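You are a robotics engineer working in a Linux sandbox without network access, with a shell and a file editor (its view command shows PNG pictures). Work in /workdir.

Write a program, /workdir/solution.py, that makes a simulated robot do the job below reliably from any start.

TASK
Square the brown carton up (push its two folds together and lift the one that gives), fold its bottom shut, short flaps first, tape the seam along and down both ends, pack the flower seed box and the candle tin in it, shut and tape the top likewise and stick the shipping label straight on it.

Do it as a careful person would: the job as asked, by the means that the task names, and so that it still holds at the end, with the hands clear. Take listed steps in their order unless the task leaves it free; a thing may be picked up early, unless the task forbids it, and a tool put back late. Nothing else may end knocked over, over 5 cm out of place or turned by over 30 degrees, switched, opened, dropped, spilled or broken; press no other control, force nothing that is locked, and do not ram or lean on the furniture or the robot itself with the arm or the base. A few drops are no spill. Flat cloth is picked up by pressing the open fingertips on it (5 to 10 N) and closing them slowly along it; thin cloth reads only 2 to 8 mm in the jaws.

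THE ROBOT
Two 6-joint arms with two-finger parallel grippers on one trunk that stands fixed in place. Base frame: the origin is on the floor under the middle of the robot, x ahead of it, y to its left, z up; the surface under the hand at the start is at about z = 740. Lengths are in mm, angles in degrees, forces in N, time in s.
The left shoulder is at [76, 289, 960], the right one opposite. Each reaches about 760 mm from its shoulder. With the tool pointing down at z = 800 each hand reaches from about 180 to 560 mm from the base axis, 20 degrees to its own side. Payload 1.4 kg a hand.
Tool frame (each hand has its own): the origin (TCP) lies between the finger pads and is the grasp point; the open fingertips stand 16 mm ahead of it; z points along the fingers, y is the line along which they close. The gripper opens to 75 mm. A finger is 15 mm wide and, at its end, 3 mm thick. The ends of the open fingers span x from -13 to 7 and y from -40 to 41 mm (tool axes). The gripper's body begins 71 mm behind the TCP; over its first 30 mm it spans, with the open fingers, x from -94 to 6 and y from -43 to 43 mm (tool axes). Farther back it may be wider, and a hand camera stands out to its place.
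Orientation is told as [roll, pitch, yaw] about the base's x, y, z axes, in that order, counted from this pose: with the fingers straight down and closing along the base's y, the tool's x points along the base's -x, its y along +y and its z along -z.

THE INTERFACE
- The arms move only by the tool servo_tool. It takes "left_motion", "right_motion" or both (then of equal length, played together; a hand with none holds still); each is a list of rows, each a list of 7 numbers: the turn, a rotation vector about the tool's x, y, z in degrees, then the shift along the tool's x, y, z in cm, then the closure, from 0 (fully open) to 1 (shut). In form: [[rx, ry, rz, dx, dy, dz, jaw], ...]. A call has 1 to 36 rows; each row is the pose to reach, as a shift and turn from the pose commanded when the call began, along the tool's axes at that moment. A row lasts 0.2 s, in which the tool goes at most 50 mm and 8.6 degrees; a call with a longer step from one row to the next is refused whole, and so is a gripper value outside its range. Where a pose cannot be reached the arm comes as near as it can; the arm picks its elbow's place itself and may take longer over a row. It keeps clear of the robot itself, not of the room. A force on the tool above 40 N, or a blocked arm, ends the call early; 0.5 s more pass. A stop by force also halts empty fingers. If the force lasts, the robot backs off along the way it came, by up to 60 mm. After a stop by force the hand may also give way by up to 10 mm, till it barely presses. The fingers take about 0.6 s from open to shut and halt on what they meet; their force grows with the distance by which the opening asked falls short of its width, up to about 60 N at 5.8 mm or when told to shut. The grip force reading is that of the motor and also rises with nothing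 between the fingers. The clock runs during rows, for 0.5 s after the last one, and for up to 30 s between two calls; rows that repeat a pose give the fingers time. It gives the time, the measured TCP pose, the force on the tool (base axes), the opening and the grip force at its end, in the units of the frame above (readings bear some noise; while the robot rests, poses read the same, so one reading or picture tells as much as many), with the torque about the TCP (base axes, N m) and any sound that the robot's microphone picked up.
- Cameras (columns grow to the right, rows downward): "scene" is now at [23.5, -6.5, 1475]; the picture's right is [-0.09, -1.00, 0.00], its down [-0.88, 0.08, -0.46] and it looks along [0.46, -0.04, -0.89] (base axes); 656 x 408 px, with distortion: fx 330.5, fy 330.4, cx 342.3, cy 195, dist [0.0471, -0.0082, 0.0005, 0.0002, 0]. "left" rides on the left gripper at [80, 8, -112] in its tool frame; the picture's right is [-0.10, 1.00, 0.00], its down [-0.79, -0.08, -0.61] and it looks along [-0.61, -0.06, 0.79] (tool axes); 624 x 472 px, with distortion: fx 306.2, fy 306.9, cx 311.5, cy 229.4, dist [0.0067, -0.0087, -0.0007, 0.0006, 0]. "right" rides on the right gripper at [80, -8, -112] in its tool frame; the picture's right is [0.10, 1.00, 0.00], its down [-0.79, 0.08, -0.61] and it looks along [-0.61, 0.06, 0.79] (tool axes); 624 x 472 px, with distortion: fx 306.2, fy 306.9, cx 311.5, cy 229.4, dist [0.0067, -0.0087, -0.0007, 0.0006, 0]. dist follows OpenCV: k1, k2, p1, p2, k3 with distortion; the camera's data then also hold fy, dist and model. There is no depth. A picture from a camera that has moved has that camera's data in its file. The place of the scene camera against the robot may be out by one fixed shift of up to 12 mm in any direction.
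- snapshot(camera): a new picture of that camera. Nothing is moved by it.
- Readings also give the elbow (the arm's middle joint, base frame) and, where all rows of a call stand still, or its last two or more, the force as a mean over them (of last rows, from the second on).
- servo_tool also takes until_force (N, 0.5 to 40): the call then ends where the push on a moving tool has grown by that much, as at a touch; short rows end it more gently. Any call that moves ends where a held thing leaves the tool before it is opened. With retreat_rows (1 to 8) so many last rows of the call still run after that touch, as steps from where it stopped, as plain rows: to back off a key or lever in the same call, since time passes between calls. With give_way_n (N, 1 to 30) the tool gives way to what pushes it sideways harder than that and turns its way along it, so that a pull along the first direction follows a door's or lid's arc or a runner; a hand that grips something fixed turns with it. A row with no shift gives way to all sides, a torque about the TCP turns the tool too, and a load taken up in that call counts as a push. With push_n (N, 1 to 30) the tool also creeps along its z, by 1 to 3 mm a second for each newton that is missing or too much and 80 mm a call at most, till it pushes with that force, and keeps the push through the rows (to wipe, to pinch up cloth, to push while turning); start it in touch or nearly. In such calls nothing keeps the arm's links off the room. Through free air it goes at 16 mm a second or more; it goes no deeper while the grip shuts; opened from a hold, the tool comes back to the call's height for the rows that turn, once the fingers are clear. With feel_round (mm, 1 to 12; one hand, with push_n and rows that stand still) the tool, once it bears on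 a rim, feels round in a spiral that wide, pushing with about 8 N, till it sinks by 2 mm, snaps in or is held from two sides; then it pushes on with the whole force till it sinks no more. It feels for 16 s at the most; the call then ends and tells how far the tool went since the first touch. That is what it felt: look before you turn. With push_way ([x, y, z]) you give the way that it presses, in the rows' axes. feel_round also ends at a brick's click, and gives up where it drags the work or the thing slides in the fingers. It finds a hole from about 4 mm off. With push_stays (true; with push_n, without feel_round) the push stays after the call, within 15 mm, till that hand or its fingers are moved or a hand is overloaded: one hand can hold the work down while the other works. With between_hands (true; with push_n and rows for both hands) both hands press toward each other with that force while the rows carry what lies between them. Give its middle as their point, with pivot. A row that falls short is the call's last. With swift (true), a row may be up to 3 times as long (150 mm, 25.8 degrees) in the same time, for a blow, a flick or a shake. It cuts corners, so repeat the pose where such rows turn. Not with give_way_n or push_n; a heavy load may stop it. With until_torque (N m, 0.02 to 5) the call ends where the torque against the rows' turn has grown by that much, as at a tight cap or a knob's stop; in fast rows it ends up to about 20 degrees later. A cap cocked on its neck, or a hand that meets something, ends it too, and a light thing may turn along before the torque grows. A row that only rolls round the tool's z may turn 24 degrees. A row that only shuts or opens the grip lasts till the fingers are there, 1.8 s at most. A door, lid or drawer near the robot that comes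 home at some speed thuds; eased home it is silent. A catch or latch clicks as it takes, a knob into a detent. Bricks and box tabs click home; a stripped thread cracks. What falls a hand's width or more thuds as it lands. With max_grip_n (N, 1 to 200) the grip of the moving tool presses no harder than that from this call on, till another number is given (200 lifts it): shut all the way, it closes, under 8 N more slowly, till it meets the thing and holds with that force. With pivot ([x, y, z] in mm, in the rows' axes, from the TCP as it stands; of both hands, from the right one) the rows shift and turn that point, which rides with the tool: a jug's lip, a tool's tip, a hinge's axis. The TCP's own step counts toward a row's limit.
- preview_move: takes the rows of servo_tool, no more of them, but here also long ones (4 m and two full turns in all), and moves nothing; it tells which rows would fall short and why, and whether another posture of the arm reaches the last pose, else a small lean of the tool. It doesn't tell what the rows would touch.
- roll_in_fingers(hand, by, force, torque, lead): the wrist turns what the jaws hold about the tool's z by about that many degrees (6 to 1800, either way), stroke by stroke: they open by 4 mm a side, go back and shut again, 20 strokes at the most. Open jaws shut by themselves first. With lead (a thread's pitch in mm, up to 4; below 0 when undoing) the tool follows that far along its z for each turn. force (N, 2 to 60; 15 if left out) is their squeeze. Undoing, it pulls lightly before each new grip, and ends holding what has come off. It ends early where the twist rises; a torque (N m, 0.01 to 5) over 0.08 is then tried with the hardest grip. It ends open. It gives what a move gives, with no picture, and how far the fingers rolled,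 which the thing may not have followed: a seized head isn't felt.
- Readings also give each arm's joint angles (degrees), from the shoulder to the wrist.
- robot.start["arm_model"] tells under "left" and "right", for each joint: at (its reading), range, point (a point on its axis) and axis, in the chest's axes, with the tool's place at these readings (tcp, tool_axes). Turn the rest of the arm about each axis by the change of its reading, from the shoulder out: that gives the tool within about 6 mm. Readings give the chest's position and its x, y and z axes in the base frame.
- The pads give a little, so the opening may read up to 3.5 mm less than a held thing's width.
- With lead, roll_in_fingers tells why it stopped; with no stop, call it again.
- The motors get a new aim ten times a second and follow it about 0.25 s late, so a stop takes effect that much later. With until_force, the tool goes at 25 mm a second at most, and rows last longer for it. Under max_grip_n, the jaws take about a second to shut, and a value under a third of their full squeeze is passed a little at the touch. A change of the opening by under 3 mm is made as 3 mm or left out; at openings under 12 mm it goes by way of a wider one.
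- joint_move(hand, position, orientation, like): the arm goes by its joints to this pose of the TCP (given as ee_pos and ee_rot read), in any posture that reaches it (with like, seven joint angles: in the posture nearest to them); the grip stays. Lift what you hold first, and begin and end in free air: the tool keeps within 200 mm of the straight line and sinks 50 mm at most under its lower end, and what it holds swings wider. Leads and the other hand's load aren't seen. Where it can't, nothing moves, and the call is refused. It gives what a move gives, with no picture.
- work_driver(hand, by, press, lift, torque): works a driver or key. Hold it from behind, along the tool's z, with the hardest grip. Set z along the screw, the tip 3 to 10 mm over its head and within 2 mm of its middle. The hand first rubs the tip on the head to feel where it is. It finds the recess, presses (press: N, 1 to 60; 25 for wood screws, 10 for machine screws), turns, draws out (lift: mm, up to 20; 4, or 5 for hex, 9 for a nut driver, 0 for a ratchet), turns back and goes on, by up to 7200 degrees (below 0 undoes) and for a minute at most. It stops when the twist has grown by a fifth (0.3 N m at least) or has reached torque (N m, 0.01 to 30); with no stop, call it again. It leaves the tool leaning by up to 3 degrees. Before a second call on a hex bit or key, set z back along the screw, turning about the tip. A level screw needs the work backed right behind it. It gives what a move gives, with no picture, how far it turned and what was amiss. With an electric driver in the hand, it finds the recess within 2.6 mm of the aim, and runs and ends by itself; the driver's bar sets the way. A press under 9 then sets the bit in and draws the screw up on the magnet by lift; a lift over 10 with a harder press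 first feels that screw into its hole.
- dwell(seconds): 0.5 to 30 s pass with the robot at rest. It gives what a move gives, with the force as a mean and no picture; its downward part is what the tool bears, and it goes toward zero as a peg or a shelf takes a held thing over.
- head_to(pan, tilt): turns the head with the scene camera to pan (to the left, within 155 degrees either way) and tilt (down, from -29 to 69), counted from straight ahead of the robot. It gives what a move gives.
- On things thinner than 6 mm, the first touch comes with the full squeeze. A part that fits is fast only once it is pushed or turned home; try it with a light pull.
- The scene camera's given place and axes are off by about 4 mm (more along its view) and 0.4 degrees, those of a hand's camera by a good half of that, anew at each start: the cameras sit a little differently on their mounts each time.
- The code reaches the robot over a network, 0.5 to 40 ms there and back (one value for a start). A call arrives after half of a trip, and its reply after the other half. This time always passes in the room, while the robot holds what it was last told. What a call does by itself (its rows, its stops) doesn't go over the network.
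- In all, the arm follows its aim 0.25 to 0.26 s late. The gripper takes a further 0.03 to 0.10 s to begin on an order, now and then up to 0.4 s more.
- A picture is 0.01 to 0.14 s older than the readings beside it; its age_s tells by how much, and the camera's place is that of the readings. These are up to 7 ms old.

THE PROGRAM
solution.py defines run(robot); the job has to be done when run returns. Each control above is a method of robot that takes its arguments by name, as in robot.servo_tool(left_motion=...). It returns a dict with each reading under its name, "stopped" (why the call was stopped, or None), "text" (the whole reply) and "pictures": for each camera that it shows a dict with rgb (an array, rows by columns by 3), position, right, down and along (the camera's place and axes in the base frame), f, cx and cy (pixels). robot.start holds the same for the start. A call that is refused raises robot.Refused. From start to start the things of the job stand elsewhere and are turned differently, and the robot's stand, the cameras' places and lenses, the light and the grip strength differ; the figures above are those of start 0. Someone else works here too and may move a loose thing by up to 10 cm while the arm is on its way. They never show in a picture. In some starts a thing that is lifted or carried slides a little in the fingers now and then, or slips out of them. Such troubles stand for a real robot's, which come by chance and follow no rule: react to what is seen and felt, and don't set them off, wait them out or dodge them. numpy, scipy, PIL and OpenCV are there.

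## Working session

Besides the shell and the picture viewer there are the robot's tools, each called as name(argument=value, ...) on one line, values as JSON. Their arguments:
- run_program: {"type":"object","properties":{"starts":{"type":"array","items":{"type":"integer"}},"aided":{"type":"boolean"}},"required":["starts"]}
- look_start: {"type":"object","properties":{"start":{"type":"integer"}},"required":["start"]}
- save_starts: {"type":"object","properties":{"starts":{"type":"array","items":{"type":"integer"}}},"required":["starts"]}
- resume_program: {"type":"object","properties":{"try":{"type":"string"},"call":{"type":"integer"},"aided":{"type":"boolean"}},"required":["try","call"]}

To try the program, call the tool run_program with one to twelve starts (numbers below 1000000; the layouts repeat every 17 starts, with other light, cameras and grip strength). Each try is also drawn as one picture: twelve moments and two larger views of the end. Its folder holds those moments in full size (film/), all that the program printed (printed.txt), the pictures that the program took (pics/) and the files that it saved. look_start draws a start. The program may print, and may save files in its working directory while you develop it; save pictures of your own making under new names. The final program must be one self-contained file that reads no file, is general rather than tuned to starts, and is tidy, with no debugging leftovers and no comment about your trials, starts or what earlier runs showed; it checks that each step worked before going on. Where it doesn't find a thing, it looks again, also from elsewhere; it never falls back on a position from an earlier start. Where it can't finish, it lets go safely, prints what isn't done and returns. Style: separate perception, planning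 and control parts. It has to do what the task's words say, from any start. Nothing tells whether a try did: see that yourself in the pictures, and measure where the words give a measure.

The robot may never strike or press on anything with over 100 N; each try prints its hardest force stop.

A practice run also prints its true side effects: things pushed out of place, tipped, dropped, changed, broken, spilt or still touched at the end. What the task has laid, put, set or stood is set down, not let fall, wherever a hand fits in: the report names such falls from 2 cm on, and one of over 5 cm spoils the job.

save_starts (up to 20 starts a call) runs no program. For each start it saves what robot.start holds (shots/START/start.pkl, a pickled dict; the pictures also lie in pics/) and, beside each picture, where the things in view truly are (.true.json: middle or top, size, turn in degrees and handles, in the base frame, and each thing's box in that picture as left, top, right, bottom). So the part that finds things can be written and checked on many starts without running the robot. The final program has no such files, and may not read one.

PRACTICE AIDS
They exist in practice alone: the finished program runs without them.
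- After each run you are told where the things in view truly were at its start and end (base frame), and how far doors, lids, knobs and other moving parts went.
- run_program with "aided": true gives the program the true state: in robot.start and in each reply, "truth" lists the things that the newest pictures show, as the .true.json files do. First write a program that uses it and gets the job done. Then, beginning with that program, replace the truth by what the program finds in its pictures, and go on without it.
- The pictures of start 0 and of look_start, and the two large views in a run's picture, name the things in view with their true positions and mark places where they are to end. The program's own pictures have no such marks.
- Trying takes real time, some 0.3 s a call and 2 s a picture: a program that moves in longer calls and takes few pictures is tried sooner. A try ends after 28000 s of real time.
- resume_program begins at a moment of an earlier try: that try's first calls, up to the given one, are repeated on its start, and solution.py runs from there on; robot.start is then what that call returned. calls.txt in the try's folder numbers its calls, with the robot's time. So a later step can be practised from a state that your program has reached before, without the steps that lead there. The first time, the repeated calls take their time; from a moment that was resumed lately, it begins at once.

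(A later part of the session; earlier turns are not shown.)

View /workdir/runs/145_start207/film.png

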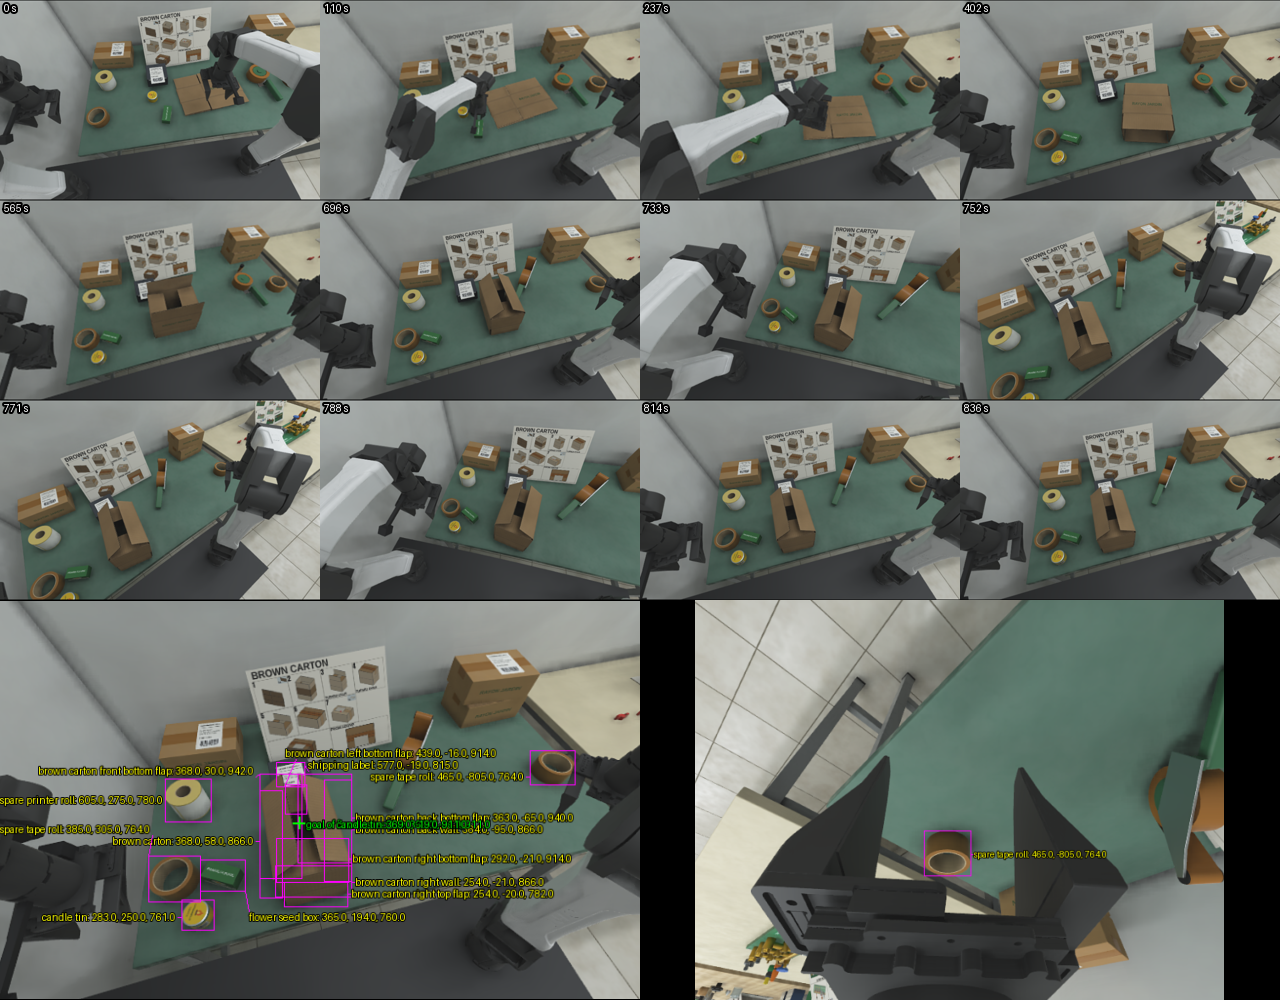

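View /workdir/runs/145_start208/film.png

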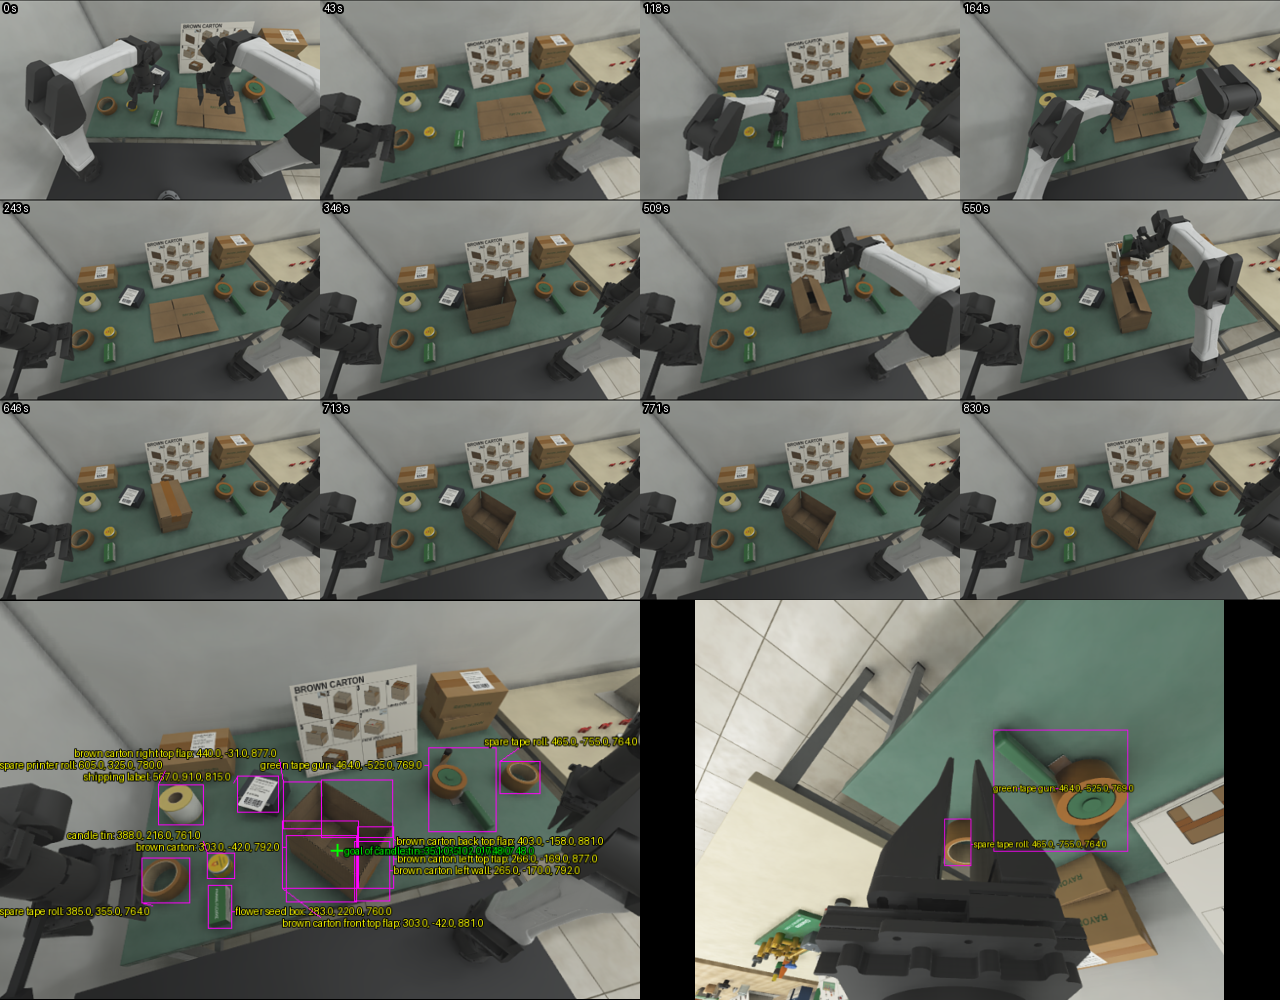

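```bash
cd /workdir && wc -l src/*.py && sed -n 1,420p src/e_job.py
```

```text
   265 src/a_geometry.py
   643 src/b_perception.py
   634 src/c_planning.py
   250 src/d_control.py
  1099 src/e_job.py
  2891 total
# ========================================================================================= the job

class Squaring:
    """Opens the flat carton to a tube: the left fingertip stops one fold, the notch between the right ones takes the other."""
    NOTCH = 7.0

    def __init__(self, rig, flat, corner, style):
        self.rig, self.flat, self.style, self.along = rig, flat, style, flat[:3, 0]
        self.corner = corner if corner > 3 else 0.0
        self.gaps = dict(left=0, right=28 if self.corner else self.NOTCH)

    def stop(self, u, z):
        return stop_pose(self.flat, u, z, self.style)

    def at_fold(self, z):
        return shift(0, 0, z) @ arc_pose(self.flat, self.corner, 151, 0)

    def ready(self, z):
        right = self.at_fold(10 + z) if self.corner else lift_pose(self.flat, 272 + z / 8, 12 + z)
        return dict(left=self.stop(-127 - z / 8, 12 + z), right=right)

    def squeeze(self, right, force, down=(4, 0), **how):
        push = {hand: SIDE[hand] * force * self.along - weight * Z for hand, weight in zip(HANDS, down)}
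        self.rig.move(dict(left=self.stop(-113, 1), right=right), push=push, **how)

    def check_caught(self, within):
        if (self.rig.right.lag - self.rig.left.lag) @ self.along > within:
            raise Trouble('the fingertips have missed a fold')

    def push_folds(self, force):
        """A fold that lies on the table is taken from the side, one that has risen already from above."""
        rig, flat = self.rig, self.flat
        if self.corner:
            rig.move(dict(left=self.stop(-127, 0), right=self.at_fold(-11)), 3, push=dict(left=-2 * Z))
            self.squeeze(self.at_fold(-9), 2, (4, 1), rows=6)
            self.squeeze(self.at_fold(-2), 2, (4, 1), rows=6, gaps=dict(right=self.NOTCH + 2))
            self.check_caught(12)
        else:
            rig.move(dict(left=self.stop(-127, 0), right=lift_pose(flat, 270, -1)), 3, push=dict(left=-2 * Z, right=-1 * Z))
            self.squeeze(lift_pose(flat, 264, -1), 6, (4, 2), rows=6)
            self.squeeze(lift_pose(flat, 264, 10), force, (0.35 * force, 0), rows=4)
            self.check_caught(22)

    def lift(self):
        """Lifts the fold till the tube leans past square, and bears down on it so that it does not slide without the stop."""
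        rig, flat = self.rig, self.flat
        for angle, force in ((12, 12), (25, 6), (45, 3), (70, 1), (90, 0)):
            if angle > self.corner + 9:
                self.squeeze(arc_pose(flat, angle, np.interp(angle, (45, 90), (150, 143))), force, step=10)
        for angle, force in ((95, 4), (free_lean(self.style), 8)):
            rig.move(dict(right=arc_pose(flat, angle, 141, 6)), rows=3, push=dict(right=-force * Z))
        if rig.right.lag[2] > 6:
            rig.move(dict(right=[arc_pose(flat, angle, 135) for angle in (85, 65, 45, 25)]), 10, push=dict(right=0 * Z))
            raise Trouble('the fold has slipped from the fingertips')

    def bend_over(self):
        """Takes the stop away and holds the tube well past square for a while, as its creases spring back."""
        rig, flat = self.rig, self.flat
        rig.move(dict(left=self.stop(-113, 2)), push=dict(left=0 * Z))
        rig.move(dict(left=self.stop(-150, 3), right=arc_pose(flat, 110, 143)), 8, rows=5, push=dict(right=-6 * Z))
        rig.move(dict(left=[self.stop(-190, 90), self.stop(-260, 150)]), 25)
        for angle, force in ((125, 4), (137, 3)):
            rig.move(dict(right=arc_pose(flat, angle, 143)), 8, push=dict(right=-force * Z))
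        rig.dwell(17)
        rig.move(dict(right=[arc_pose(flat, angle, 143) for angle in (130, 115, 100, 90)]), 10, push=dict(right=-1 * Z))
        rig.move(dict(right=[arc_pose(flat, 80, 170), lift_pose(flat, 200, 200)]), 10, push=dict(right=0 * Z))


class Taping:
    """One strip of tape: up the far wall, along the seam and down the near wall, the left hand holding the flaps.

    A pressed gun gives way to the left, so the roller's track lies a little right of the seam.
    """
    HOLDING = 13.0
    TRACKS = (-6, -16, 4, -20)

    def __init__(self, rig, carton, upright, obstacles, laid):
        self.rig, self.carton, self.obstacles = rig, carton, obstacles
        self.top, self.grip, self.bias = SHUT_TOP[upright], GUN_GRIP, np.zeros(3)
        self.stuck_at, self.tracks = LONG / 2 - laid, deque(self.TRACKS)

    def roller(self):
        return apply(inv(self.carton) @ self.rig.right.pose, self.rig.right.point)

    def dropped(self):
        return self.roller()[2] < self.top - 12

    def roll(self, x, z, slope, push=(0, 0, 0), rows=2):
        """Moves the roller, z counted from the top, and steers it back to its track; gives the sounds heard."""
        rig, heard, track = self.rig, len(self.rig.sounds), self.tracks[0]
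        goals = dict(right=gun_pose(self.carton, self.grip, x + self.bias[0], self.top + z + self.bias[2], slope, track + self.bias[1]))
        if rig.left.push.any():
            goals['left'] = rig.left.goal
        pushes = dict(right=vec(*push), left=vec(-0.7 * push[0], 0, -self.HOLDING))
        rig.move(goals, 10, 4, rows, push={hand: self.carton[:3, :3] @ force for hand, force in pushes.items()})
        self.bias[1] = np.clip(self.bias[1] + 0.7 * (track - self.roller()[1]), -25, 25)
        return rig.sounds[heard:]

    def hold(self, hold, lift):
        rig = self.rig
        block = carton_block(self.carton, self.top + lift - 25)
        rig.travel('left', straddle_pose(self.carton, hold, 0, 0, self.top + lift), [*self.obstacles, block], OPENING)
        rig.settle('left', tries=1)
        rig.move(dict(left=straddle_pose(self.carton, hold, 0, 0, self.top + 2)), 8, push=dict(left=-self.HOLDING * Z))

    def let_go(self, hold, *way):
        rig = self.rig
        rig.move(dict(left=shift(0, 0, 6) @ rig.left.goal), rows=4, push=dict(left=0 * Z))
        rig.move(dict(left=[straddle_pose(self.carton, hold, x, y, self.top + z) for x, y, z in way]), 20)
        if rig.held_up('left', 40):
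            raise Trouble('the left hand does not get clear')

    def start(self, empty):
        """Brings the roller over the far end and sees where it truly is, as the gun sags and slides in the fingers."""
        rig = self.rig
        block = carton_block(self.carton, self.top + 50)
        rig.travel('right', gun_pose(self.carton, self.grip, 150, self.top + 25, 62), [*self.obstacles, block], gentle=True)
        rig.settle('right')
        view = rig.look(with_loads=True)
        gun = rig.right.pose @ inv(self.grip)
        off = find_roller(view, empty, gun)
        if off is None:
            raise Trouble('the tape gun does not sit well in the hand')
        self.grip = slid_grip(self.grip, off @ gun[:3, 2])
        rig.right.point = apply(inv(self.grip), ROLLER)

    def far_wall(self, force):
        """Presses the tape's end on the far wall and rolls up."""
        self.rig.move(dict(right=gun_pose(self.carton, self.grip, 142 + self.bias[0], self.top - 50, FAR_SLOPE, self.tracks[0])), 15)
        self.rig.settle('right')
        self.roll(133, -60, DEEP_SLOPE - 2)
        self.roll(123, -64, DEEP_SLOPE, rows=3)
        self.bias[2] = np.clip(self.top - 64 - self.roller()[2], -8, 4)
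        self.roll(125, -64, DEEP_SLOPE, (-force, 0, 0), 4)
        wall = []
        for z in (-60, -55, -48, -41, -34, -27, -21, -15, -10, -5, 0):
            heard = self.roll(125, z, np.interp(z, (-45, -12), (DEEP_SLOPE, FAR_SLOPE)), (-force, 0, 0))
            wall.append(self.roller()[0])
            if self.roller()[2] > self.top - (30 if 'rip' in heard else 15):
                break
        self.bias[[0, 2]] = np.clip(np.median(wall) - 122, -20, 12), 0
        self.roll(127, -10, FAR_SLOPE, rows=4)
        self.roll(127, 16, FAR_SLOPE)

    def set_down(self, force):
        """Sets the roller on the top, a little before the tape's end."""
        before = float(np.clip(self.stuck_at + 12, -76, 124))
        x = min(before, 102)
        heard = self.roll(x, 16, top_slope(x)) + self.roll(x, 9, top_slope(x)) + self.roll(x, 9, top_slope(x), (0, 0, -force), 4)
        self.stuck_at = x if 'rip' in heard else before
        self.bias[2] = np.clip(self.roller()[2] - self.top - 7.5, -6, 6)
        return x

    def along(self, x, end, force=5.0):
        """Rolls along the top; where no tape is heard to come off for a while, it goes back and presses harder on another track."""
        while x > end:
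            x = max(x - 12, end)
            heard = self.roll(x, 9, top_slope(x), (-1, 0, -force))
            if self.dropped():
                if x < -80:
                    break
                raise Trouble('the roller has slipped off the carton')
            if 'rip' in heard:
                self.stuck_at = x
            elif self.stuck_at - x > 45:
                force += 2
                if force > 11:
                    raise Trouble('the tape does not come off the roll')
                self.roll(x, 18, top_slope(x), rows=3)
                self.tracks.rotate(-1)
                x = self.set_down(force)
        return x

    def near_wall(self, slope):
        """Rolls down the near wall and tilts the gun till its blade cuts the tape."""
        if not self.dropped():
            self.bias[2] = np.clip(self.roller()[2] - self.top - 7.5, -8, 8)
            self.roll(-96, 16, slope, rows=4)
            self.roll(-133, 16, slope)
        self.roll(-133, -17, slope)
        self.roll(-120, -17, slope)
        heard = self.roll(-123, -18, slope, (4.5, 0, 0), 4)
        for z, tilt in [(z, 0) for z in (-26, -35, -44, -53, -60)] + [(-60, tilt) for tilt in range(4, 25, 4)]:
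            heard += self.roll(-123, z, slope + tilt, (4.5, 0, 0))
            if 'snap' in heard and (z < -40 or heard.count('rip') > 2):
                break
        slope = np.clip(slope + tilt, NEAR_SLOPE + 8, 60)
        self.roll(-140, z + 5, slope, rows=4)
        self.rig.move(dict(right=gun_pose(self.carton, self.grip, -150 + self.bias[0], self.top + 35, slope)), 20)

    def level_off(self):
        """Turns the gun level about its roller as it leaves the carton."""
        roller = inv(self.grip) @ shift(*ROLLER)
        beside = on_table(400, self.carton[1, 3] - 200, 0) @ shift(*ROLLER + (self.top + 25) * Z)
        self.rig.play(dict(right=[T @ inv(roller) for T in line(self.rig.right.goal @ roller, beside, 25, 5)]))

    def begin(self):
        """Lays the strip up to the left hand; again and harder till it is long enough to hold the flaps."""
        for force in (4.5, 6, 7.5):
            if self.stuck_at > 104:
                self.far_wall(force)
            if 'rip' in self.rig.sounds:
                x = self.along(self.set_down(force + 0.5), 58, force + 0.5)
                if self.stuck_at < 80:
                    return x
                self.roll(x, 20, top_slope(x), rows=3)
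            self.bias[2] = 0
            self.tracks.rotate(-1)
            self.roll(142, 20, FAR_SLOPE)
        raise Trouble('the tape does not stick')

    def lay(self, near_slope):
        """Lays the strip, or what is missing of it."""
        if self.stuck_at > 44:
            self.hold(FIRST_HOLD, 75)
            x = self.begin()
            self.let_go(FIRST_HOLD, (-6, 30, 21), (-6, 60, 35), (10, 150, 80))
        else:
            x = self.set_down(5)
        x = self.along(x, -76)
        heard = len(self.rig.sounds)
        self.hold(SECOND_HOLD, 35)
        x = self.along(x, -88)
        if 'rip' not in self.rig.sounds[heard:] and not self.dropped():
            self.along(x, -97)
        self.near_wall(near_slope)
        self.let_go(SECOND_HOLD, (-28, 100, 70))
        self.level_off()


class Job:
    """The steps of the job. Each looks first, acts if it has to, and is called again till it sees its aim reached."""
    HEAD = (-14, 54)
    STATES = dict(ajar=(lying_shape, (35,), (15,), 150), lying=(lying_shape, (85,), (10,), 160),
                  inverted=(standing_shape(False), None, (3, 10, 10, 10), 256), tumbled=(tumbled_shape, (), (), 230),
                  upright=(standing_shape(True), None, (3, 10, 10, 10), 182))

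    def __init__(self, robot):
        self.rig = Rig(robot)
        self.items = make_items()
        self.backdrop, self.left_edge = [], self.rig.left.told.foot[1] + 30
        self.feeder = self.gun = self.gun_home = self.table = self.places = self.view = None
        self.state, self.carton, self.clutter = 'flat', None, []
        self.flaps, self.short_leans = (0, 0, 0), (0, 0)
        self.holding, self.rest = {}, dict(PARK)
        self.label_hand, self.label_pressed, self.gun_stowed = None, False, True
        self.squarings = self.strips = self.nudges = self.drags = 0

    def steps(self):
        box, tin = self.items
        return [('look over the table', self.survey), ('calibrate', self.calibrate), ('plan the places', self.plan_places),
                (f'set the {box.name} aside', lambda: self.set_aside(box)), (f'set the {tin.name} aside', lambda: self.set_aside(tin)),
                ('bring the carton within reach', self.fetch), ('calibrate at the work place', self.calibrate),
                ('square the carton up', self.square), ('stand it bottom up', self.invert),
                ('fold the bottom shut', lambda: self.fold_end(False)), ('tape the bottom', lambda: self.tape_end(False)),
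                ('turn the carton over', self.turn_over),
                (f'pack the {box.name}', lambda: self.pack(box)), (f'pack the {tin.name}', lambda: self.pack(tin)),
                ('fold the top shut', lambda: self.fold_end(True)), ('tape the top', lambda: self.tape_end(True)),
                ('stick the label on', self.label)]

    # What is in the way, and looking.

    @property
    def tall(self):
        return [*self.backdrop, wall_block(self.left_edge)]

    def carton_blocks(self):
        if self.carton is None:
            return []
        if self.state == 'flat':
            return [Block(self.carton.frame, (-112, -127, 0), (262, 127, 12))]
        height = self.STATES[self.state][3]
        sides = dict(ajar=(-250, 115), lying=(-115, 115), tumbled=(-80, 80)).get(self.state)
        if sides:
            return [Block(self.carton.frame, (-128, sides[0], 0), (128, sides[1], height))]
        return [carton_block(self.carton.frame, height - 76 * (1 - sincos(min(self.flaps))[1]))]

    def in_transit(self):
        return [LOW_THINGS, *self.tall, *self.carton_blocks()]

    def fixtures(self):
        return [*self.tall, *feeder_blocks(self.feeder), *gun_blocks(self.gun), *self.clutter, *BODY]

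    def at_table(self, but=None):
        loose = [item.block() for item in self.items if item is not but and not item.packed]
        return [*self.fixtures(), *loose]

    def go(self, hand, goal, gap=None, gentle=False):
        """Travels to a pose; the other arm makes way if it has to."""
        try:
            self.rig.travel(hand, goal, self.in_transit(), gap, gentle)
        except OutOfReach:
            self.park(OTHER[hand])
            self.rig.travel(hand, goal, self.in_transit(), gap, gentle)

    def park(self, *hands):
        for hand in sorted(hands or HANDS, key=lambda hand: -self.rig.arm[hand].goal[2, 3]):
            if apart(self.rig.arm[hand].goal, self.rest[hand]) > 40:
                self.view = None
                self.rig.travel(hand, self.rest[hand], self.in_transit(), gentle=self.rig.arm[hand].gripping)

    def overview(self):
        self.park()
        if self.view is None:
            self.view = self.rig.look()
        return self.view

    def find(self, name, finder, least=0.45):
        """Looks for a thing: from the head as it stands, then with the head turned."""
        seen = finder(self.overview())
        if seen.quality < least:
            for head in (self.HEAD, (12, 56), (-35, 52), (-10, 66)):
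                self.rig.robot.head_to(pan=head[0], tilt=head[1])
                seen = finder(self.rig.look())
                if seen.quality >= least:
                    break
            self.rig.robot.head_to(pan=self.HEAD[0], tilt=self.HEAD[1])
            self.view = None
        if seen.quality < least:
            raise NotSeen(f'the {name} is not to be seen')
        return seen

    def fit_carton(self, view, state):
        if state == 'flat':
            return find_flat_carton(view)
        shape, extra, spread, _ = self.STATES[state]
        yaws, extra = (range(-120, 60, 12), (90, *self.flaps)) if extra is None else (range(-48, 49, 12), extra)
        return find_carton(view, shape, self.carton.frame, yaws, extra, spread)

    def observe(self, *states):
        """Finds the carton and tells in which of these states it is."""
        fits = {}

        def finder(view):
            fits.update({state: self.fit_carton(view, state) for state in states})
            return fits[max(states, key=lambda state: fits[state].pixels * (1.01 if state == self.state else 1))]

        self.carton = self.find('carton', finder)
        self.state = next(state for state in states if fits[state] is self.carton)
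        return self.state

    def confirm(self, within=16):
        """With the hands about to touch the carton, checks that it still is where it was seen."""
        seen, view = self.carton, self.rig.look()
        shape = flat_shape if self.state == 'flat' else lambda: self.STATES[self.state][0](*seen.extra)
        if Match(view, shape, seen.frame, 40).share_seen(shape(), seen.frame) < 0.4:
            return
        now = refine(view, shape, seen.frame)
        if now.quality < 0.3 or apart(now.frame, seen.frame) > within:
            raise Trouble('the carton has been moved')

    def approach(self, hand, name, shape, frame, ready, gap):
        """Goes to a pose in a thing's frame and looks at the thing from there; gives the thing's frame."""
        for _ in range(3):
            self.go(hand, frame @ ready, gap)
            self.rig.settle(hand)
            seen = refit(self.rig.look(hand), shape, frame, 60)
            if seen.quality < 0.4 or apart(seen.frame, frame, 0) > 35:
                break
            if apart(seen.frame, frame) < 18:
                return seen.frame
            frame = seen.frame
        raise Trouble(f'the {name} has been moved')

    def reach_for(self, hand, name, shape, frame, ready, grip, gap):
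        """Lowers the open hand round a thing, with a last look before the fingers pass its top; gives the thing's frame."""
        rig, frame = self.rig, self.approach(hand, name, shape, frame, ready, gap)
        way = [frame @ blend(grip, ready, height / (ready[2, 3] - grip[2, 3])) for height in (34, 11, 0)]
        rig.move({hand: way[0]}, 15)
        rig.settle(hand, tries=1)
        seen = refit(rig.look(hand), shape, frame)
        if seen.quality < 0.35 or apart(seen.frame @ grip, frame @ grip, 0) > 12:
            raise Trouble(f'the {name} has been moved')
        for goal in way[1:]:
            rig.move({hand: goal}, 10)
            if rig.arm[hand].lag[2] < -9:
                raise Trouble(f'the {hand} hand has come down on something')
        return frame

    # Getting ready.

    def survey(self):
        self.rig.robot.head_to(pan=self.HEAD[0], tilt=self.HEAD[1])
        self.observe('flat')
        self.find_surroundings()
        return True

    def find_surroundings(self):
        with suppress(Trouble):
            self.backdrop = poster_blocks(self.find('poster', find_poster, 0.35).frame)
        self.left_edge = max(self.left_edge, find_left_edge(self.overview()))
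        rolls = [(find_spare_roll(self.overview(), (0, 150), (600, 999)), 55, 0.4), (find_printer_roll(self.overview()), 85, 0.6)]
        if self.gun is not None:
            rolls.append((find_spare_roll(self.overview(), (0, -999), self.gun[:2, 3] + (110, -80)), 55, 0.6))
        self.clutter = [block for roll, height, least in rolls if roll.quality > least for block in roll_blocks(roll.frame, height)]

    def calibrate(self):
        rig = self.rig
        self.observe('flat')
        before, views = self.carton.frame, []
        for hand in HANDS:
            for goal in viewing_poses(rig.arm[hand], apply(before, (75, 0, 10)), [*self.in_transit(), *BODY], 5):
                try:
                    rig.travel(hand, goal, self.in_transit(), OPENING)
                except OutOfReach:
                    continue
                views.append(rig.look(hand))
            self.park()
        self.observe('flat')
        if apart(self.carton.frame, before) > 4:
            raise Trouble('the carton has been moved')
        calibration, agreeing = rig.calibration.extended([self.overview(), *views], before)
        if min(agreeing.count(hand) for hand in HANDS) < 3:
            raise Trouble('the pictures of the carton do not agree')
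        rig.calibration = calibration
        for arm in rig.arm.values():
            arm.calibrate(calibration)
        self.view.T = calibration.camera(self.view)
        return True
```

```bash
cd /workdir && sed -n 420,880p src/e_job.py
```

```text
    def plan_places(self):
        self.observe('flat')
        self.feeder = self.find('shipping label', find_feeder, 0.6).frame
        self.gun = self.find('tape gun', find_gun).frame
        for item in self.items:
            item.frame = self.find(item.name, item.find).frame
        self.find_surroundings()
        loose = [apply(item.frame, item.shape()['thing'][0]) for item in self.items]
        self.table = TableMap(self.overview(), [apply(self.carton.frame, flat_shape()['card'][0]), *loose], feeder_blocks(self.feeder)[1])
        self.places = Places(self.rig.arm, self.table, self.fixtures(), self.items)
        return True

    # The two things to be packed.

    def best_grip(self, hand, item, leans, rolls):
        """The best grip with the opening of the jaws for it, and its comfort."""
        grips = item.grips(leans, rolls)
        options = [[item.frame @ grip, item.frame @ above(grip)] for grip, _, _ in grips]
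        obstacles = [TABLE_TOP, *self.at_table(item), *(self.carton_blocks() if self.state != 'flat' else [])]
        costs = [0.05 * lean + 0.3 * abs(roll) + 5 * item.failures_with(grip) for grip, lean, roll in grips]
        for gap in (OPENING, item.size[1] + 15):
            best, ease = best_of(self.rig.arm[hand], options, costs, gap, obstacles)
            if ease > 5:
                break
        return (grips[best][0], gap), ease

    def pick(self, hand, item, grip, gap):
        rig = self.rig
        item.tried.append(item.frame @ grip)
        item.frame = self.reach_for(hand, item.name, item.shape, item.frame, above(grip), grip, gap)
        if not -7.5 < rig.grip(hand, item.force) - item.size[1] < 4.5 + 15 * abs(grip[2, 1]):
            raise Trouble(f'the {item.name} is not between the fingers')
        self.holding[hand], item.tried = (item, grip), []
        rig.arm[hand].carry(carried_balls(grip, item.balls()))
        rig.move({hand: shift(0, 0, 100) @ item.frame @ grip}, 15)

    def release(self, hand, gap):
        self.rig.jaws(hand, gap, 5)
        self.rig.arm[hand].carry()
        del self.holding[hand]

    def free_spot(self, hand, item, grip):
        """A frame where this grip can set the thing down and the left hand take it again; for that hand, out of the way."""
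        taken = [*self.carton_blocks(), *(other.block() for other in self.items if other is not item and not other.packed)]
        least, liked = (self.places.busy_to + 25, (360, 220)) if hand == 'left' else (-40, (380, 60))
        spots = [vec(x, y, TABLE) for x in range(240, 541, 20) for y in np.arange(least, 420, 20)]
        spots = [p for p in spots if min(block.distance(p) for block in taken) > 75]
        spots = sorted(spots, key=lambda p: 0.1 * math.dist(p[:2], liked) - min(self.table.room(p[None])[0], 60))[:40]
        frames = np.array([on_table(p[0], p[1], yaw) for p in spots for yaw in range(-180, 180, 20)])
        obstacles, balls = [TABLE_TOP, *self.fixtures(), *taken], hand_balls(OPENING)
        down = comfort(self.rig.arm[hand], frames @ grip, balls, obstacles)
        later_grips = item.grips([item.lean], [0])[::3 if len(item.headings) > 2 else 1]
        again = np.max([comfort(self.rig.left, frames @ later, balls, obstacles) for later, _, _ in later_grips], 0)
        room = np.minimum(self.table.room(frames[:, :3, 3]), 60)
        return frames[np.argmax(2 * np.minimum(down, 10) + 2 * np.minimum(again, 10) + 0.5 * room - 0.002 * np.arange(len(frames)))]

    def put_down(self, hand):
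        rig = self.rig
        item, grip = self.holding[hand]
        spot = self.free_spot(hand, item, grip)
        self.go(hand, shift(0, 0, 90) @ spot @ grip, gentle=True)
        rig.move({hand: shift(0, 0, 15) @ spot @ grip}, 15)
        rig.settle(hand)
        rig.move({hand: shift(0, 0, -1) @ spot @ grip}, 5)
        self.release(hand, OPENING)
        item.frame = spot
        rig.move({hand: shift(0, 0, 80) @ spot @ grip}, 20)

    def best_hand(self, item):
        """The hand that best takes a thing in any way, with its grip and comfort."""
        choices = {hand: self.best_grip(hand, item, range(0, 51, 10), (0, -10, 10, -20, 20)) for hand in HANDS}
        hand = 'left' if choices['left'][1] > min(choices['right'][1], 4) - 1 else 'right'
        return hand, *choices[hand]

    def move_item(self, item):
        """Takes a thing to a free spot; where it lies too near the standing carton, that makes room first."""
        if self.state == 'upright' and carton_room([self.carton.frame], [item.block()]) < 60:
            self.lead(away_from(self.carton.frame, item.block(), self.at_table(item)))
            self.observe('upright')
            item.frame = self.find(item.name, item.find).frame
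        hand, grip, _ = self.best_hand(item)
        self.pick(hand, item, *grip)
        self.put_down(hand)

    def set_aside(self, item):
        item.frame = self.find(item.name, item.find).frame
        if item.frame[1, 3] > self.places.busy_to and self.best_grip('left', item, [item.lean], [0])[1] > 5:
            return True
        self.move_item(item)
        return False

    def in_carton(self, frame):
        return np.all(np.abs(apply(inv(self.carton.frame), frame[:3, 3])[:2]) < (125, 95))

    def pack(self, item):
        rig = self.rig
        self.observe('upright')
        seen = item.find(self.overview())
        if seen.quality > 0.5:
            item.packed = self.in_carton(seen.frame)
        if item.packed:
            return True
        if not self.relocate(self.places.top_across):
            return False
        item.frame = self.find(item.name, item.find).frame
        grip, ease = self.best_grip('left', item, [item.lean], [0])
        if ease < 2:
            self.move_item(item)
            return False
        self.pick('left', item, *grip)
        way = [reach_in(facing(self.carton.frame, -90), *point) for point in item.way]
        self.go('left', way[0], gentle=True)
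        rig.settle('left')
        self.confirm()
        for goal in way[1:]:
            rig.move(dict(left=goal), 10, 3)
            if rig.held_up('left', 18):
                raise Trouble(f'the {item.name} does not go in')
        self.release('left', item.size[1] + 7)
        item.packed = True
        rig.move(dict(left=way[-2::-1]), 12, 3)
        return False

    # From a flat carton to a tube that stands bottom up.

    def ready_to_square(self, frame):
        room = comfort(self.rig.right, lift_pose(frame, 275, 0), hand_balls(7), self.at_table())
        return apart(frame, self.places.flat, 200) < (32 if room > 1 else 12)

    def fetch(self):
        self.observe('flat')
        if self.ready_to_square(self.carton.frame):
            return True
        self.drag_flat(self.carton.frame, 0)
        return False

    def drag_flat(self, start, height):
        """Presses the carton flat with the fingertips and drags it to its place, keeping away from the back of the table."""
        rig, goal = self.rig, self.places.flat
        touches = plan_drag(rig.arm, start, goal, self.at_table())

        def at(frame, z):
            return {hand: drag_pose(rig.arm[hand], frame, spot, z, pitch) for hand, (spot, pitch) in touches.items()}

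        if len(touches) == 1:
            goal = pose(blend(start, goal, 0.45)[:3, 3], start[:3, :3])
            way = line(start, goal, 10)
        else:
            beyond = blend(start, goal, 1 + min(12 / apart(start, goal, 0), 1.2))
            near, far = sorted((start, beyond), key=lambda frame: frame[0, 3])
            bend = blend(on_table(near[0, 3], far[1, 3], yaw_of(goal)), near, 0.25)
            way = line(start, bend, 10, 2.5) + line(bend, beyond, 10, 2.5)
        for hand, ready in at(start, height + 60).items():
            self.go(hand, ready, 0)
        rig.move(at(start, height + 22), 15)
        rig.settle(*touches)
        self.confirm(25)
        rig.move(at(start, 8), 8, rows=4, push=dict.fromkeys(touches, -(8 - 2 * len(touches)) * Z))
        rig.play({hand: [at(frame, 8)[hand] for frame in way] for hand in touches})
        rig.press(2, **dict.fromkeys(touches, 0 * Z))
        self.state, self.carton.frame = 'flat', goal
        rig.move(at(goal, 70), 20)

    def square(self):
        self.observe('flat', 'lying')
        if self.squarings and (self.state == 'flat' or self.carton.quality < 0.8):
            self.observe('ajar', 'lying')
        flat, corner = (self.carton.frame, 0.0) if self.state == 'flat' else (self.carton.frame @ spin(-90), self.carton.extra[0])
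        if corner > 80:
            self.state = 'lying'
            return True
        if corner < 50 and not self.ready_to_square(flat):
            self.drag_flat(flat, SHORT * sincos(corner)[0])
            return False
        squaring = Squaring(self.rig, flat, corner, plan_stop(self.rig.left, flat, self.at_table()))
        for hand, ready in squaring.ready(45).items():
            self.go(hand, ready, squaring.gaps[hand])
        self.rig.move(squaring.ready(0), 15)
        self.rig.settle(*HANDS)
        self.confirm()
        self.squarings += 1
        squaring.push_folds(15 if self.squarings == 1 else 19)
        squaring.lift()
        self.state, self.carton.frame = 'lying', flat @ spin(90)
        squaring.bend_over()
        return False

    def tip_up(self, goal, far, height):
        """Pinches the upper flap and tips the carton onto its far end; the flap stays in the hand."""
        rig = self.rig
        tipping = Tipping(self.carton.frame, goal, far, height)
        self.go('right', flap_ready(tipping.frame, height, 55), 45)
        rig.move(dict(right=flap_ready(tipping.frame, height, 7)))
        rig.settle('right')
        self.confirm()
        rig.move(dict(right=[flap_ready(tipping.frame, height, 7, 55), tipping.at(0)]), 15)
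        if not 1.5 < rig.grip('right', 15) < 7:
            raise Trouble('the flap is not between the fingers')
        rig.play(dict(right=[tipping.at(share) for share in np.linspace(0, 1, 25)[1:]]))
        rig.move(dict(right=shift(0, 0, -20) @ tipping.at(1)), 4)

    def leave_flap(self, hand):
        arm = self.rig.arm[hand]
        self.rig.jaws(hand, 25)
        self.rig.move({hand: off_flap(arm, arm.goal, [*self.tall, *BODY])}, 20)

    def invert(self):
        if self.observe('lying', 'inverted') == 'inverted':
            return True
        self.tip_up(self.places.bottom_across @ spin(90), LONG_TIP, SHORT + CARD / 2)
        self.state, self.carton.frame = 'inverted', self.places.bottom_across
        self.leave_flap('right')
        return False

    # Shutting an end.

    @property
    def leans(self):
        """How far the two long flaps were last seen to lean in."""
        return [angle if abs(angle) > 7 else 0.0 for angle in self.carton.extra[2:]]

    def relocate(self, place, within=22):
        """Tells whether the carton is at a place; if not, takes it there, aiming past it once it has fallen short."""
        start = self.carton.frame
        place = facing(place, yaw_of(start))
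        off = apart(start, place)
        if off < within + 6 * np.clip(self.nudges - 1, 0, 4):
            self.nudges = 0
            return True
        goal = blend(start, place, 1 + min(self.nudges, 1) * 14 / off)
        self.slide(goal) if min(self.leans) > STANDING else self.lead(goal)
        self.nudges += 1
        return False

    def lead(self, place):
        """Leads the carton over the table by a standing flap."""
        rig, tall = self.rig, [*self.tall, *BODY]
        grips = flap_grips(self.state == 'upright', self.leans)
        hand, grip, way = plan_lead(rig.arm, self.carton.frame, place, grips, tall, self.at_table())
        self.go(hand, off_flap(rig.arm[hand], way[0] @ grip, tall), 35)
        rig.settle(hand)
        self.confirm()
        rig.move({hand: way[0] @ grip}, 15)
        if not 1.5 < rig.grip(hand, 15) < 7:
            raise Trouble('the flap is not between the fingers')
        self.draw(hand, way)

    def draw(self, hand, way):
        """Takes the carton along a way by the flap that the hand holds, and lets go."""
        rig, arm = self.rig, self.rig.arm[hand]
        self.carton.frame = way[-1]
        rig.play({hand: list(way @ inv(way[0]) @ arm.goal)})
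        self.leave_flap(hand)

    def slide(self, goal):
        """Slides the carton by its folded long flaps; untaped, they press on the fingers by their own spring."""
        rig, start = self.rig, facing(self.carton.frame, yaw_of(goal))
        hand, hold = plan_slide(rig.arm, start, goal, SHUT_TOP[self.state == 'upright'], [*self.tall, *BODY])
        self.go(hand, shift(0, 0, 75) @ start @ hold, OPENING)
        rig.settle(hand)
        self.confirm()
        down = np.interp(min(self.leans), (58, 75), (0, -9)) * Z
        rig.move({hand: start @ hold}, 8)
        rig.press(**{hand: down})
        rig.press(**{hand: down + 3 * (goal[:3, 3] - start[:3, 3]) / max(apart(goal, start, 0), 30)})
        rig.move({hand: goal @ hold}, 8, 3)
        rig.move({hand: shift(0, 0, 6) @ goal @ hold}, rows=4, push={hand: 0 * Z})
        self.carton.frame = goal
        rig.move({hand: shift(0, 0, 75) @ goal @ hold}, 15)

    def bend(self, fold, **roles):
        """Pushes flaps over step by step, harder where a hand stays behind; gives the angle at which they stuck, if they did."""
        rig = self.rig
        fold.roles.update(roles)
        pushing = [hand for hand in HANDS if fold.roles[hand] == 'push']
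        for mark in (-8, 0):
            rig.move({hand: fold.at(hand, mark) for hand in HANDS}, 12, rows=2, gaps={hand: fold.gap(hand, mark) for hand in HANDS},
                     push=fold.balanced(dict.fromkeys(pushing, 0 * Z)))
        pushes = {hand: (4.5 if fold.short else 7) * fold.way(hand, 0) for hand in pushing}
        for begin, end in zip(fold.marks, fold.marks[1:]):
            marks = np.linspace(begin, end, int((end - begin) / 5) + 1)[1:]
            ways = {hand: fold.way(hand, end) for hand in pushing}
            pushes = {hand: rotv(SIDE[hand] * (end - begin) * fold.frame[:3, 0]) @ pushes[hand] for hand in pushing}
            paths, gaps = ({hand: [part(hand, mark) for mark in marks] for hand in HANDS} for part in (fold.at, fold.gap))
            rig.play(paths, gaps, fold.balanced(pushes))
            rig.insist(ways, 9 if fold.short or end < 30 else 12, fold.balanced)
            pushes = {hand: rig.arm[hand].push for hand in pushing}
            behind = max(rig.arm[hand].lag @ ways[hand] for hand in pushing)
            if behind > (22 if end > 150 else 14):
                back = {hand: fold.at(hand, min(end - behind, 35)) for hand in HANDS}
                rig.move(back, 8, rows=5, gaps=dict.fromkeys(pushing, 35), push=dict.fromkeys(HANDS, 0 * Z))
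                rig.move({hand: shift(0, 0, 50 if hand in pushing else 75) @ back[hand] for hand in HANDS}, 12)
                return end - behind

    def fold(self, short, upright, leans):
        """Folds the short flaps together or the long ones in turn, and holds them a while, as the creases set slowly.

        Tells whether it did, and how far the flaps should lean now.
        """
        rig = self.rig
        fold, plain = Folding(self.carton.frame, short, upright, leans), Folding(self.carton.frame, short, upright)
        for hand in HANDS[::-1]:
            self.go(hand, fold.ready(hand), fold.gap(hand, -15))
        rig.settle(*HANDS, tries=1)
        self.confirm()
        rig.move({hand: fold.at(hand, -12) for hand in HANDS})
        rig.settle(*HANDS)
        second, first = sorted(HANDS, key=fold.leans.get)
        for roles in [{}] if short else [{second: 'back'}, {first: 'hold', second: 'push'}]:
            stuck = self.bend(fold, **roles)
            if stuck is not None:
                return False, [max(0.6 * (fold.touch(hand, stuck)[0] - 8), fold.leans[hand]) for hand in HANDS]
        rig.dwell(20 if short else 6)
        rig.play({hand: [plain.at(hand, mark) for mark in np.linspace(fold.marks[-1], 70, 9)[1:]] for hand in HANDS},
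                 dict.fromkeys(HANDS, 10), dict.fromkeys(HANDS, 0 * Z))
        rig.move({hand: plain.ready(hand) for hand in HANDS}, 20)
        return True, (70, 70) if short else (48, 48)

    def fold_end(self, upright):
        self.observe('upright' if upright else 'inverted')
        if self.flaps[0] and abs(yaw_of(self.carton.frame)) < 45:
            self.carton.extra[2:] = long_flap_angles(self.overview(), self.carton, upright)
        places = self.places
        across, along = (places.top_across, places.top_along) if upright else (places.bottom_across, places.bottom_along)
        if min(self.flaps) > 45 and min(self.leans) > 35:
            self.short_leans, self.strips, self.rig.sounds = (0, 0), 0, []
            return True
        if not self.flaps[0]:
            if self.relocate(across):
                done, self.short_leans = self.fold(True, upright, np.minimum(self.short_leans, 70))
                self.flaps = (88 * done, 0, 0)
        elif self.relocate(along):
            _, leans = self.fold(False, upright, self.leans)
            self.flaps = (88, *leans) if max(leans) > 10 else (0, 0, 0)
        return False

    def gun_stop(self):
        """The place beside the carton where the gun is turned upright and level again."""
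        return on_table(390, self.carton.frame[1, 3] - 250, 0)

    def round_gun(self):
        return [*self.tall, *self.carton_blocks(), *BODY]

    def gun_ease(self, frames):
        return comfort(self.rig.right, shift(0, 0, 35) @ np.array(frames) @ GUN_GRIP, GUN_IN_HAND, self.round_gun())

    def gun_way(self):
        """Hand poses that carry the gun level and low from its place toward the carton."""
        frames = np.array([self.gun_home, *line(self.gun_home, self.gun_stop(), 12, 2)])
        ease = self.gun_ease(frames)
        return list(shift(0, 0, 35) @ frames[:1 + np.argmax(np.r_[ease[1:] < min(ease[0], 6) - 1, True])] @ self.holding['right'][1])

    def handy_near(self, gun):
        """The frame next to this one in which the gun is easiest to take."""
        steps = np.array(list(product((-18, 0, 18), (-18, 0, 18), range(-16, 17, 8))), float)
        frames = [on_table(*(place_of(gun) + step)) for step in steps]
        return frames[np.argmax(np.minimum(self.gun_ease(frames), 14) - 0.1 * np.linalg.norm(steps, axis=1))]

    def drag_gun(self, goal, shape):
        """Drags the gun by its handle toward a frame, as far as one grip allows; flipped, its plate covers the handle's root."""
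        rig, grips = self.rig, HANDLE_GRIPS[(shape is gun_shape) | (HANDLE_GRIPS[:, 0, 3] < -90)]
        frames = np.array([self.gun @ OVER_GUN, self.gun, *line(self.gun, goal, 8, 3)])
        ease = {hand: comfort(arm, frames @ grips[:, None], hand_balls(55), self.round_gun()) for hand, arm in rig.arm.items()}
        least = {hand: np.minimum.accumulate(ease[hand].clip(max=14), 1) for hand in HANDS}
        worth = {hand: least[hand].clip(min=0).mean(1) - 20 * np.abs(grips[:, 2, 1]) for hand in HANDS}
        hand = max(HANDS[::-1], key=lambda hand: worth[hand].max())
        i = worth[hand].argmax()
        grip, way = grips[i], frames[2:][least[hand][i, 2:] > 2]
        if not len(way):
            raise OutOfReach('the tape gun is out of reach')
        self.grip_gun(hand, grip, shape)
        rig.move({hand: way[-1] @ grip}, 8, 3)
        rig.insist({hand: unit(rig.arm[hand].lag)}, 8)
        rig.press(2, **{hand: 0 * Z})
        rig.jaws(hand, 55)
        rig.move({hand: way[-1] @ OVER_GUN @ grip}, 20)

    def roll_gun_over(self):
        """Slips a fingertip under the flipped gun's handle and rolls the gun over on the table."""
        rig = self.rig
        gun = self.approach('right', 'tape gun', flipped_gun_shape, self.gun, OVER_GUN @ GUN_GRIP, 55)
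        rig.move(dict(right=list(gun @ TO_HANDLE[:2])), 15, 5)
        rig.settle('right')
        rig.move(dict(right=gun @ TO_HANDLE[2]), 10, push=dict(right=-1.5 * Z))
        rig.move(dict(right=gun @ TO_HANDLE[3]), 6, push=dict(right=-1 * Z - 1.5 * gun[:3, 1]))
        rig.press(2, right=0 * Z)
        if not 30 < rig.grip('right', 200) < 45:
            raise Trouble('the tape gun is not between the fingers')
        rig.move(dict(right=list(gun @ ROLLING)), 8, 4)
        rig.right.gripping = False
        rig.move(dict(right=gun @ OFF_HANDLE[0]), rows=6, gaps=dict(right=np.linspace(36, 55, 6)))
        rig.move(dict(right=list(gun @ OFF_HANDLE[1:])), 12)

    def right_gun(self):
        """Tells whether the gun lies so that it can be taken for taping; if not, drags it toward that or turns it over."""
        seen = self.find('tape gun', find_gun)
        self.gun, (flipped,) = seen.frame, seen.extra
        if self.gun_home is None:
            self.gun_home = self.handy_near(self.gun)
        if flipped:
            place = rolling_place(self.rig.right, self.gun, [*self.round_gun(), *self.clutter])
            self.roll_gun_over() if place is self.gun else self.drag_gun(place, flipped_gun_shape)
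            return False
        handy = self.gun_ease(self.gun) > min(self.gun_ease(self.gun_home) - 3, 10) - np.clip(self.drags - 1, 0, 2) * 2
        if handy and self.gun[1, 3] < max(self.places.bottom_along[1, 3] - 220, self.gun_home[1, 3] + 25):
            self.drags = 0
            return True
        self.drags += 1
        self.drag_gun(self.gun_home, gun_shape)
        return False

    def fetch_gun(self):
        """Tells whether the gun is ready to be taken. Where it is hidden or hemmed in, the carton makes room."""
        try:
            return self.right_gun()
        except (NotSeen, OutOfReach):
            if self.relocate(self.places.aside):
                raise
            return False

    def grip_gun(self, hand, grip, shape):
        rig, in_view = self.rig, shape if grip[0, 2] > 0 else handle_shape
        self.gun = self.reach_for(hand, 'tape gun', in_view, self.gun, OVER_GUN @ grip, grip, 55)
        rig.settle(hand, tries=1)
        if not 12 < rig.grip(hand, 18) < 36 + 10 * abs(grip[2, 1]):
            raise Trouble('the tape gun is not between the fingers')

    def take_gun(self):
        rig = self.rig
        self.grip_gun('right', GUN_GRIP, gun_shape)
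        rig.grip('right', 200)
        self.holding['right'] = None, GUN_GRIP
        back = inv(GUN_GRIP)
        rig.right.carry(carried_balls(GUN_GRIP, GUN_BALLS), (*apply(back, (20, -5, 28)), 4.3), apply(back, ROLLER))
        rig.move(dict(right=shift(0, 0, 35) @ self.gun @ GUN_GRIP), 7)
        rig.come_to_rest()
        if rig.right.lag[2] < -10:
            self.set_gun_down(self.gun)
            raise Trouble('the tape gun turns in the fingers')

    def set_gun_down(self, frame):
        rig, goal = self.rig, frame @ self.holding['right'][1]
        rig.move(dict(right=shift(0, 0, -1) @ goal), 5)
        rig.right.carry()
        rig.move(dict(right=goal), rows=2)
        self.release('right', 45)
        self.gun = frame
        rig.move(dict(right=shift(0, 0, 80) @ goal), 20)

    def carry_gun(self, way):
        """Joins a low way at its nearest pose and follows it."""
        rig = self.rig
        first = np.argmin([apart(rig.right.goal, T) for T in way])
        obstacles = [TABLE_TOP, *self.tall, *feeder_blocks(self.feeder), *self.carton_blocks()]
        rig.travel('right', way[first], obstacles, gentle=True)
        rig.play(dict(right=way[first:]))

    def put_gun_back(self):
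        self.carry_gun(self.gun_way()[::-1])
        if self.rig.right.lag[2] > -6:
```

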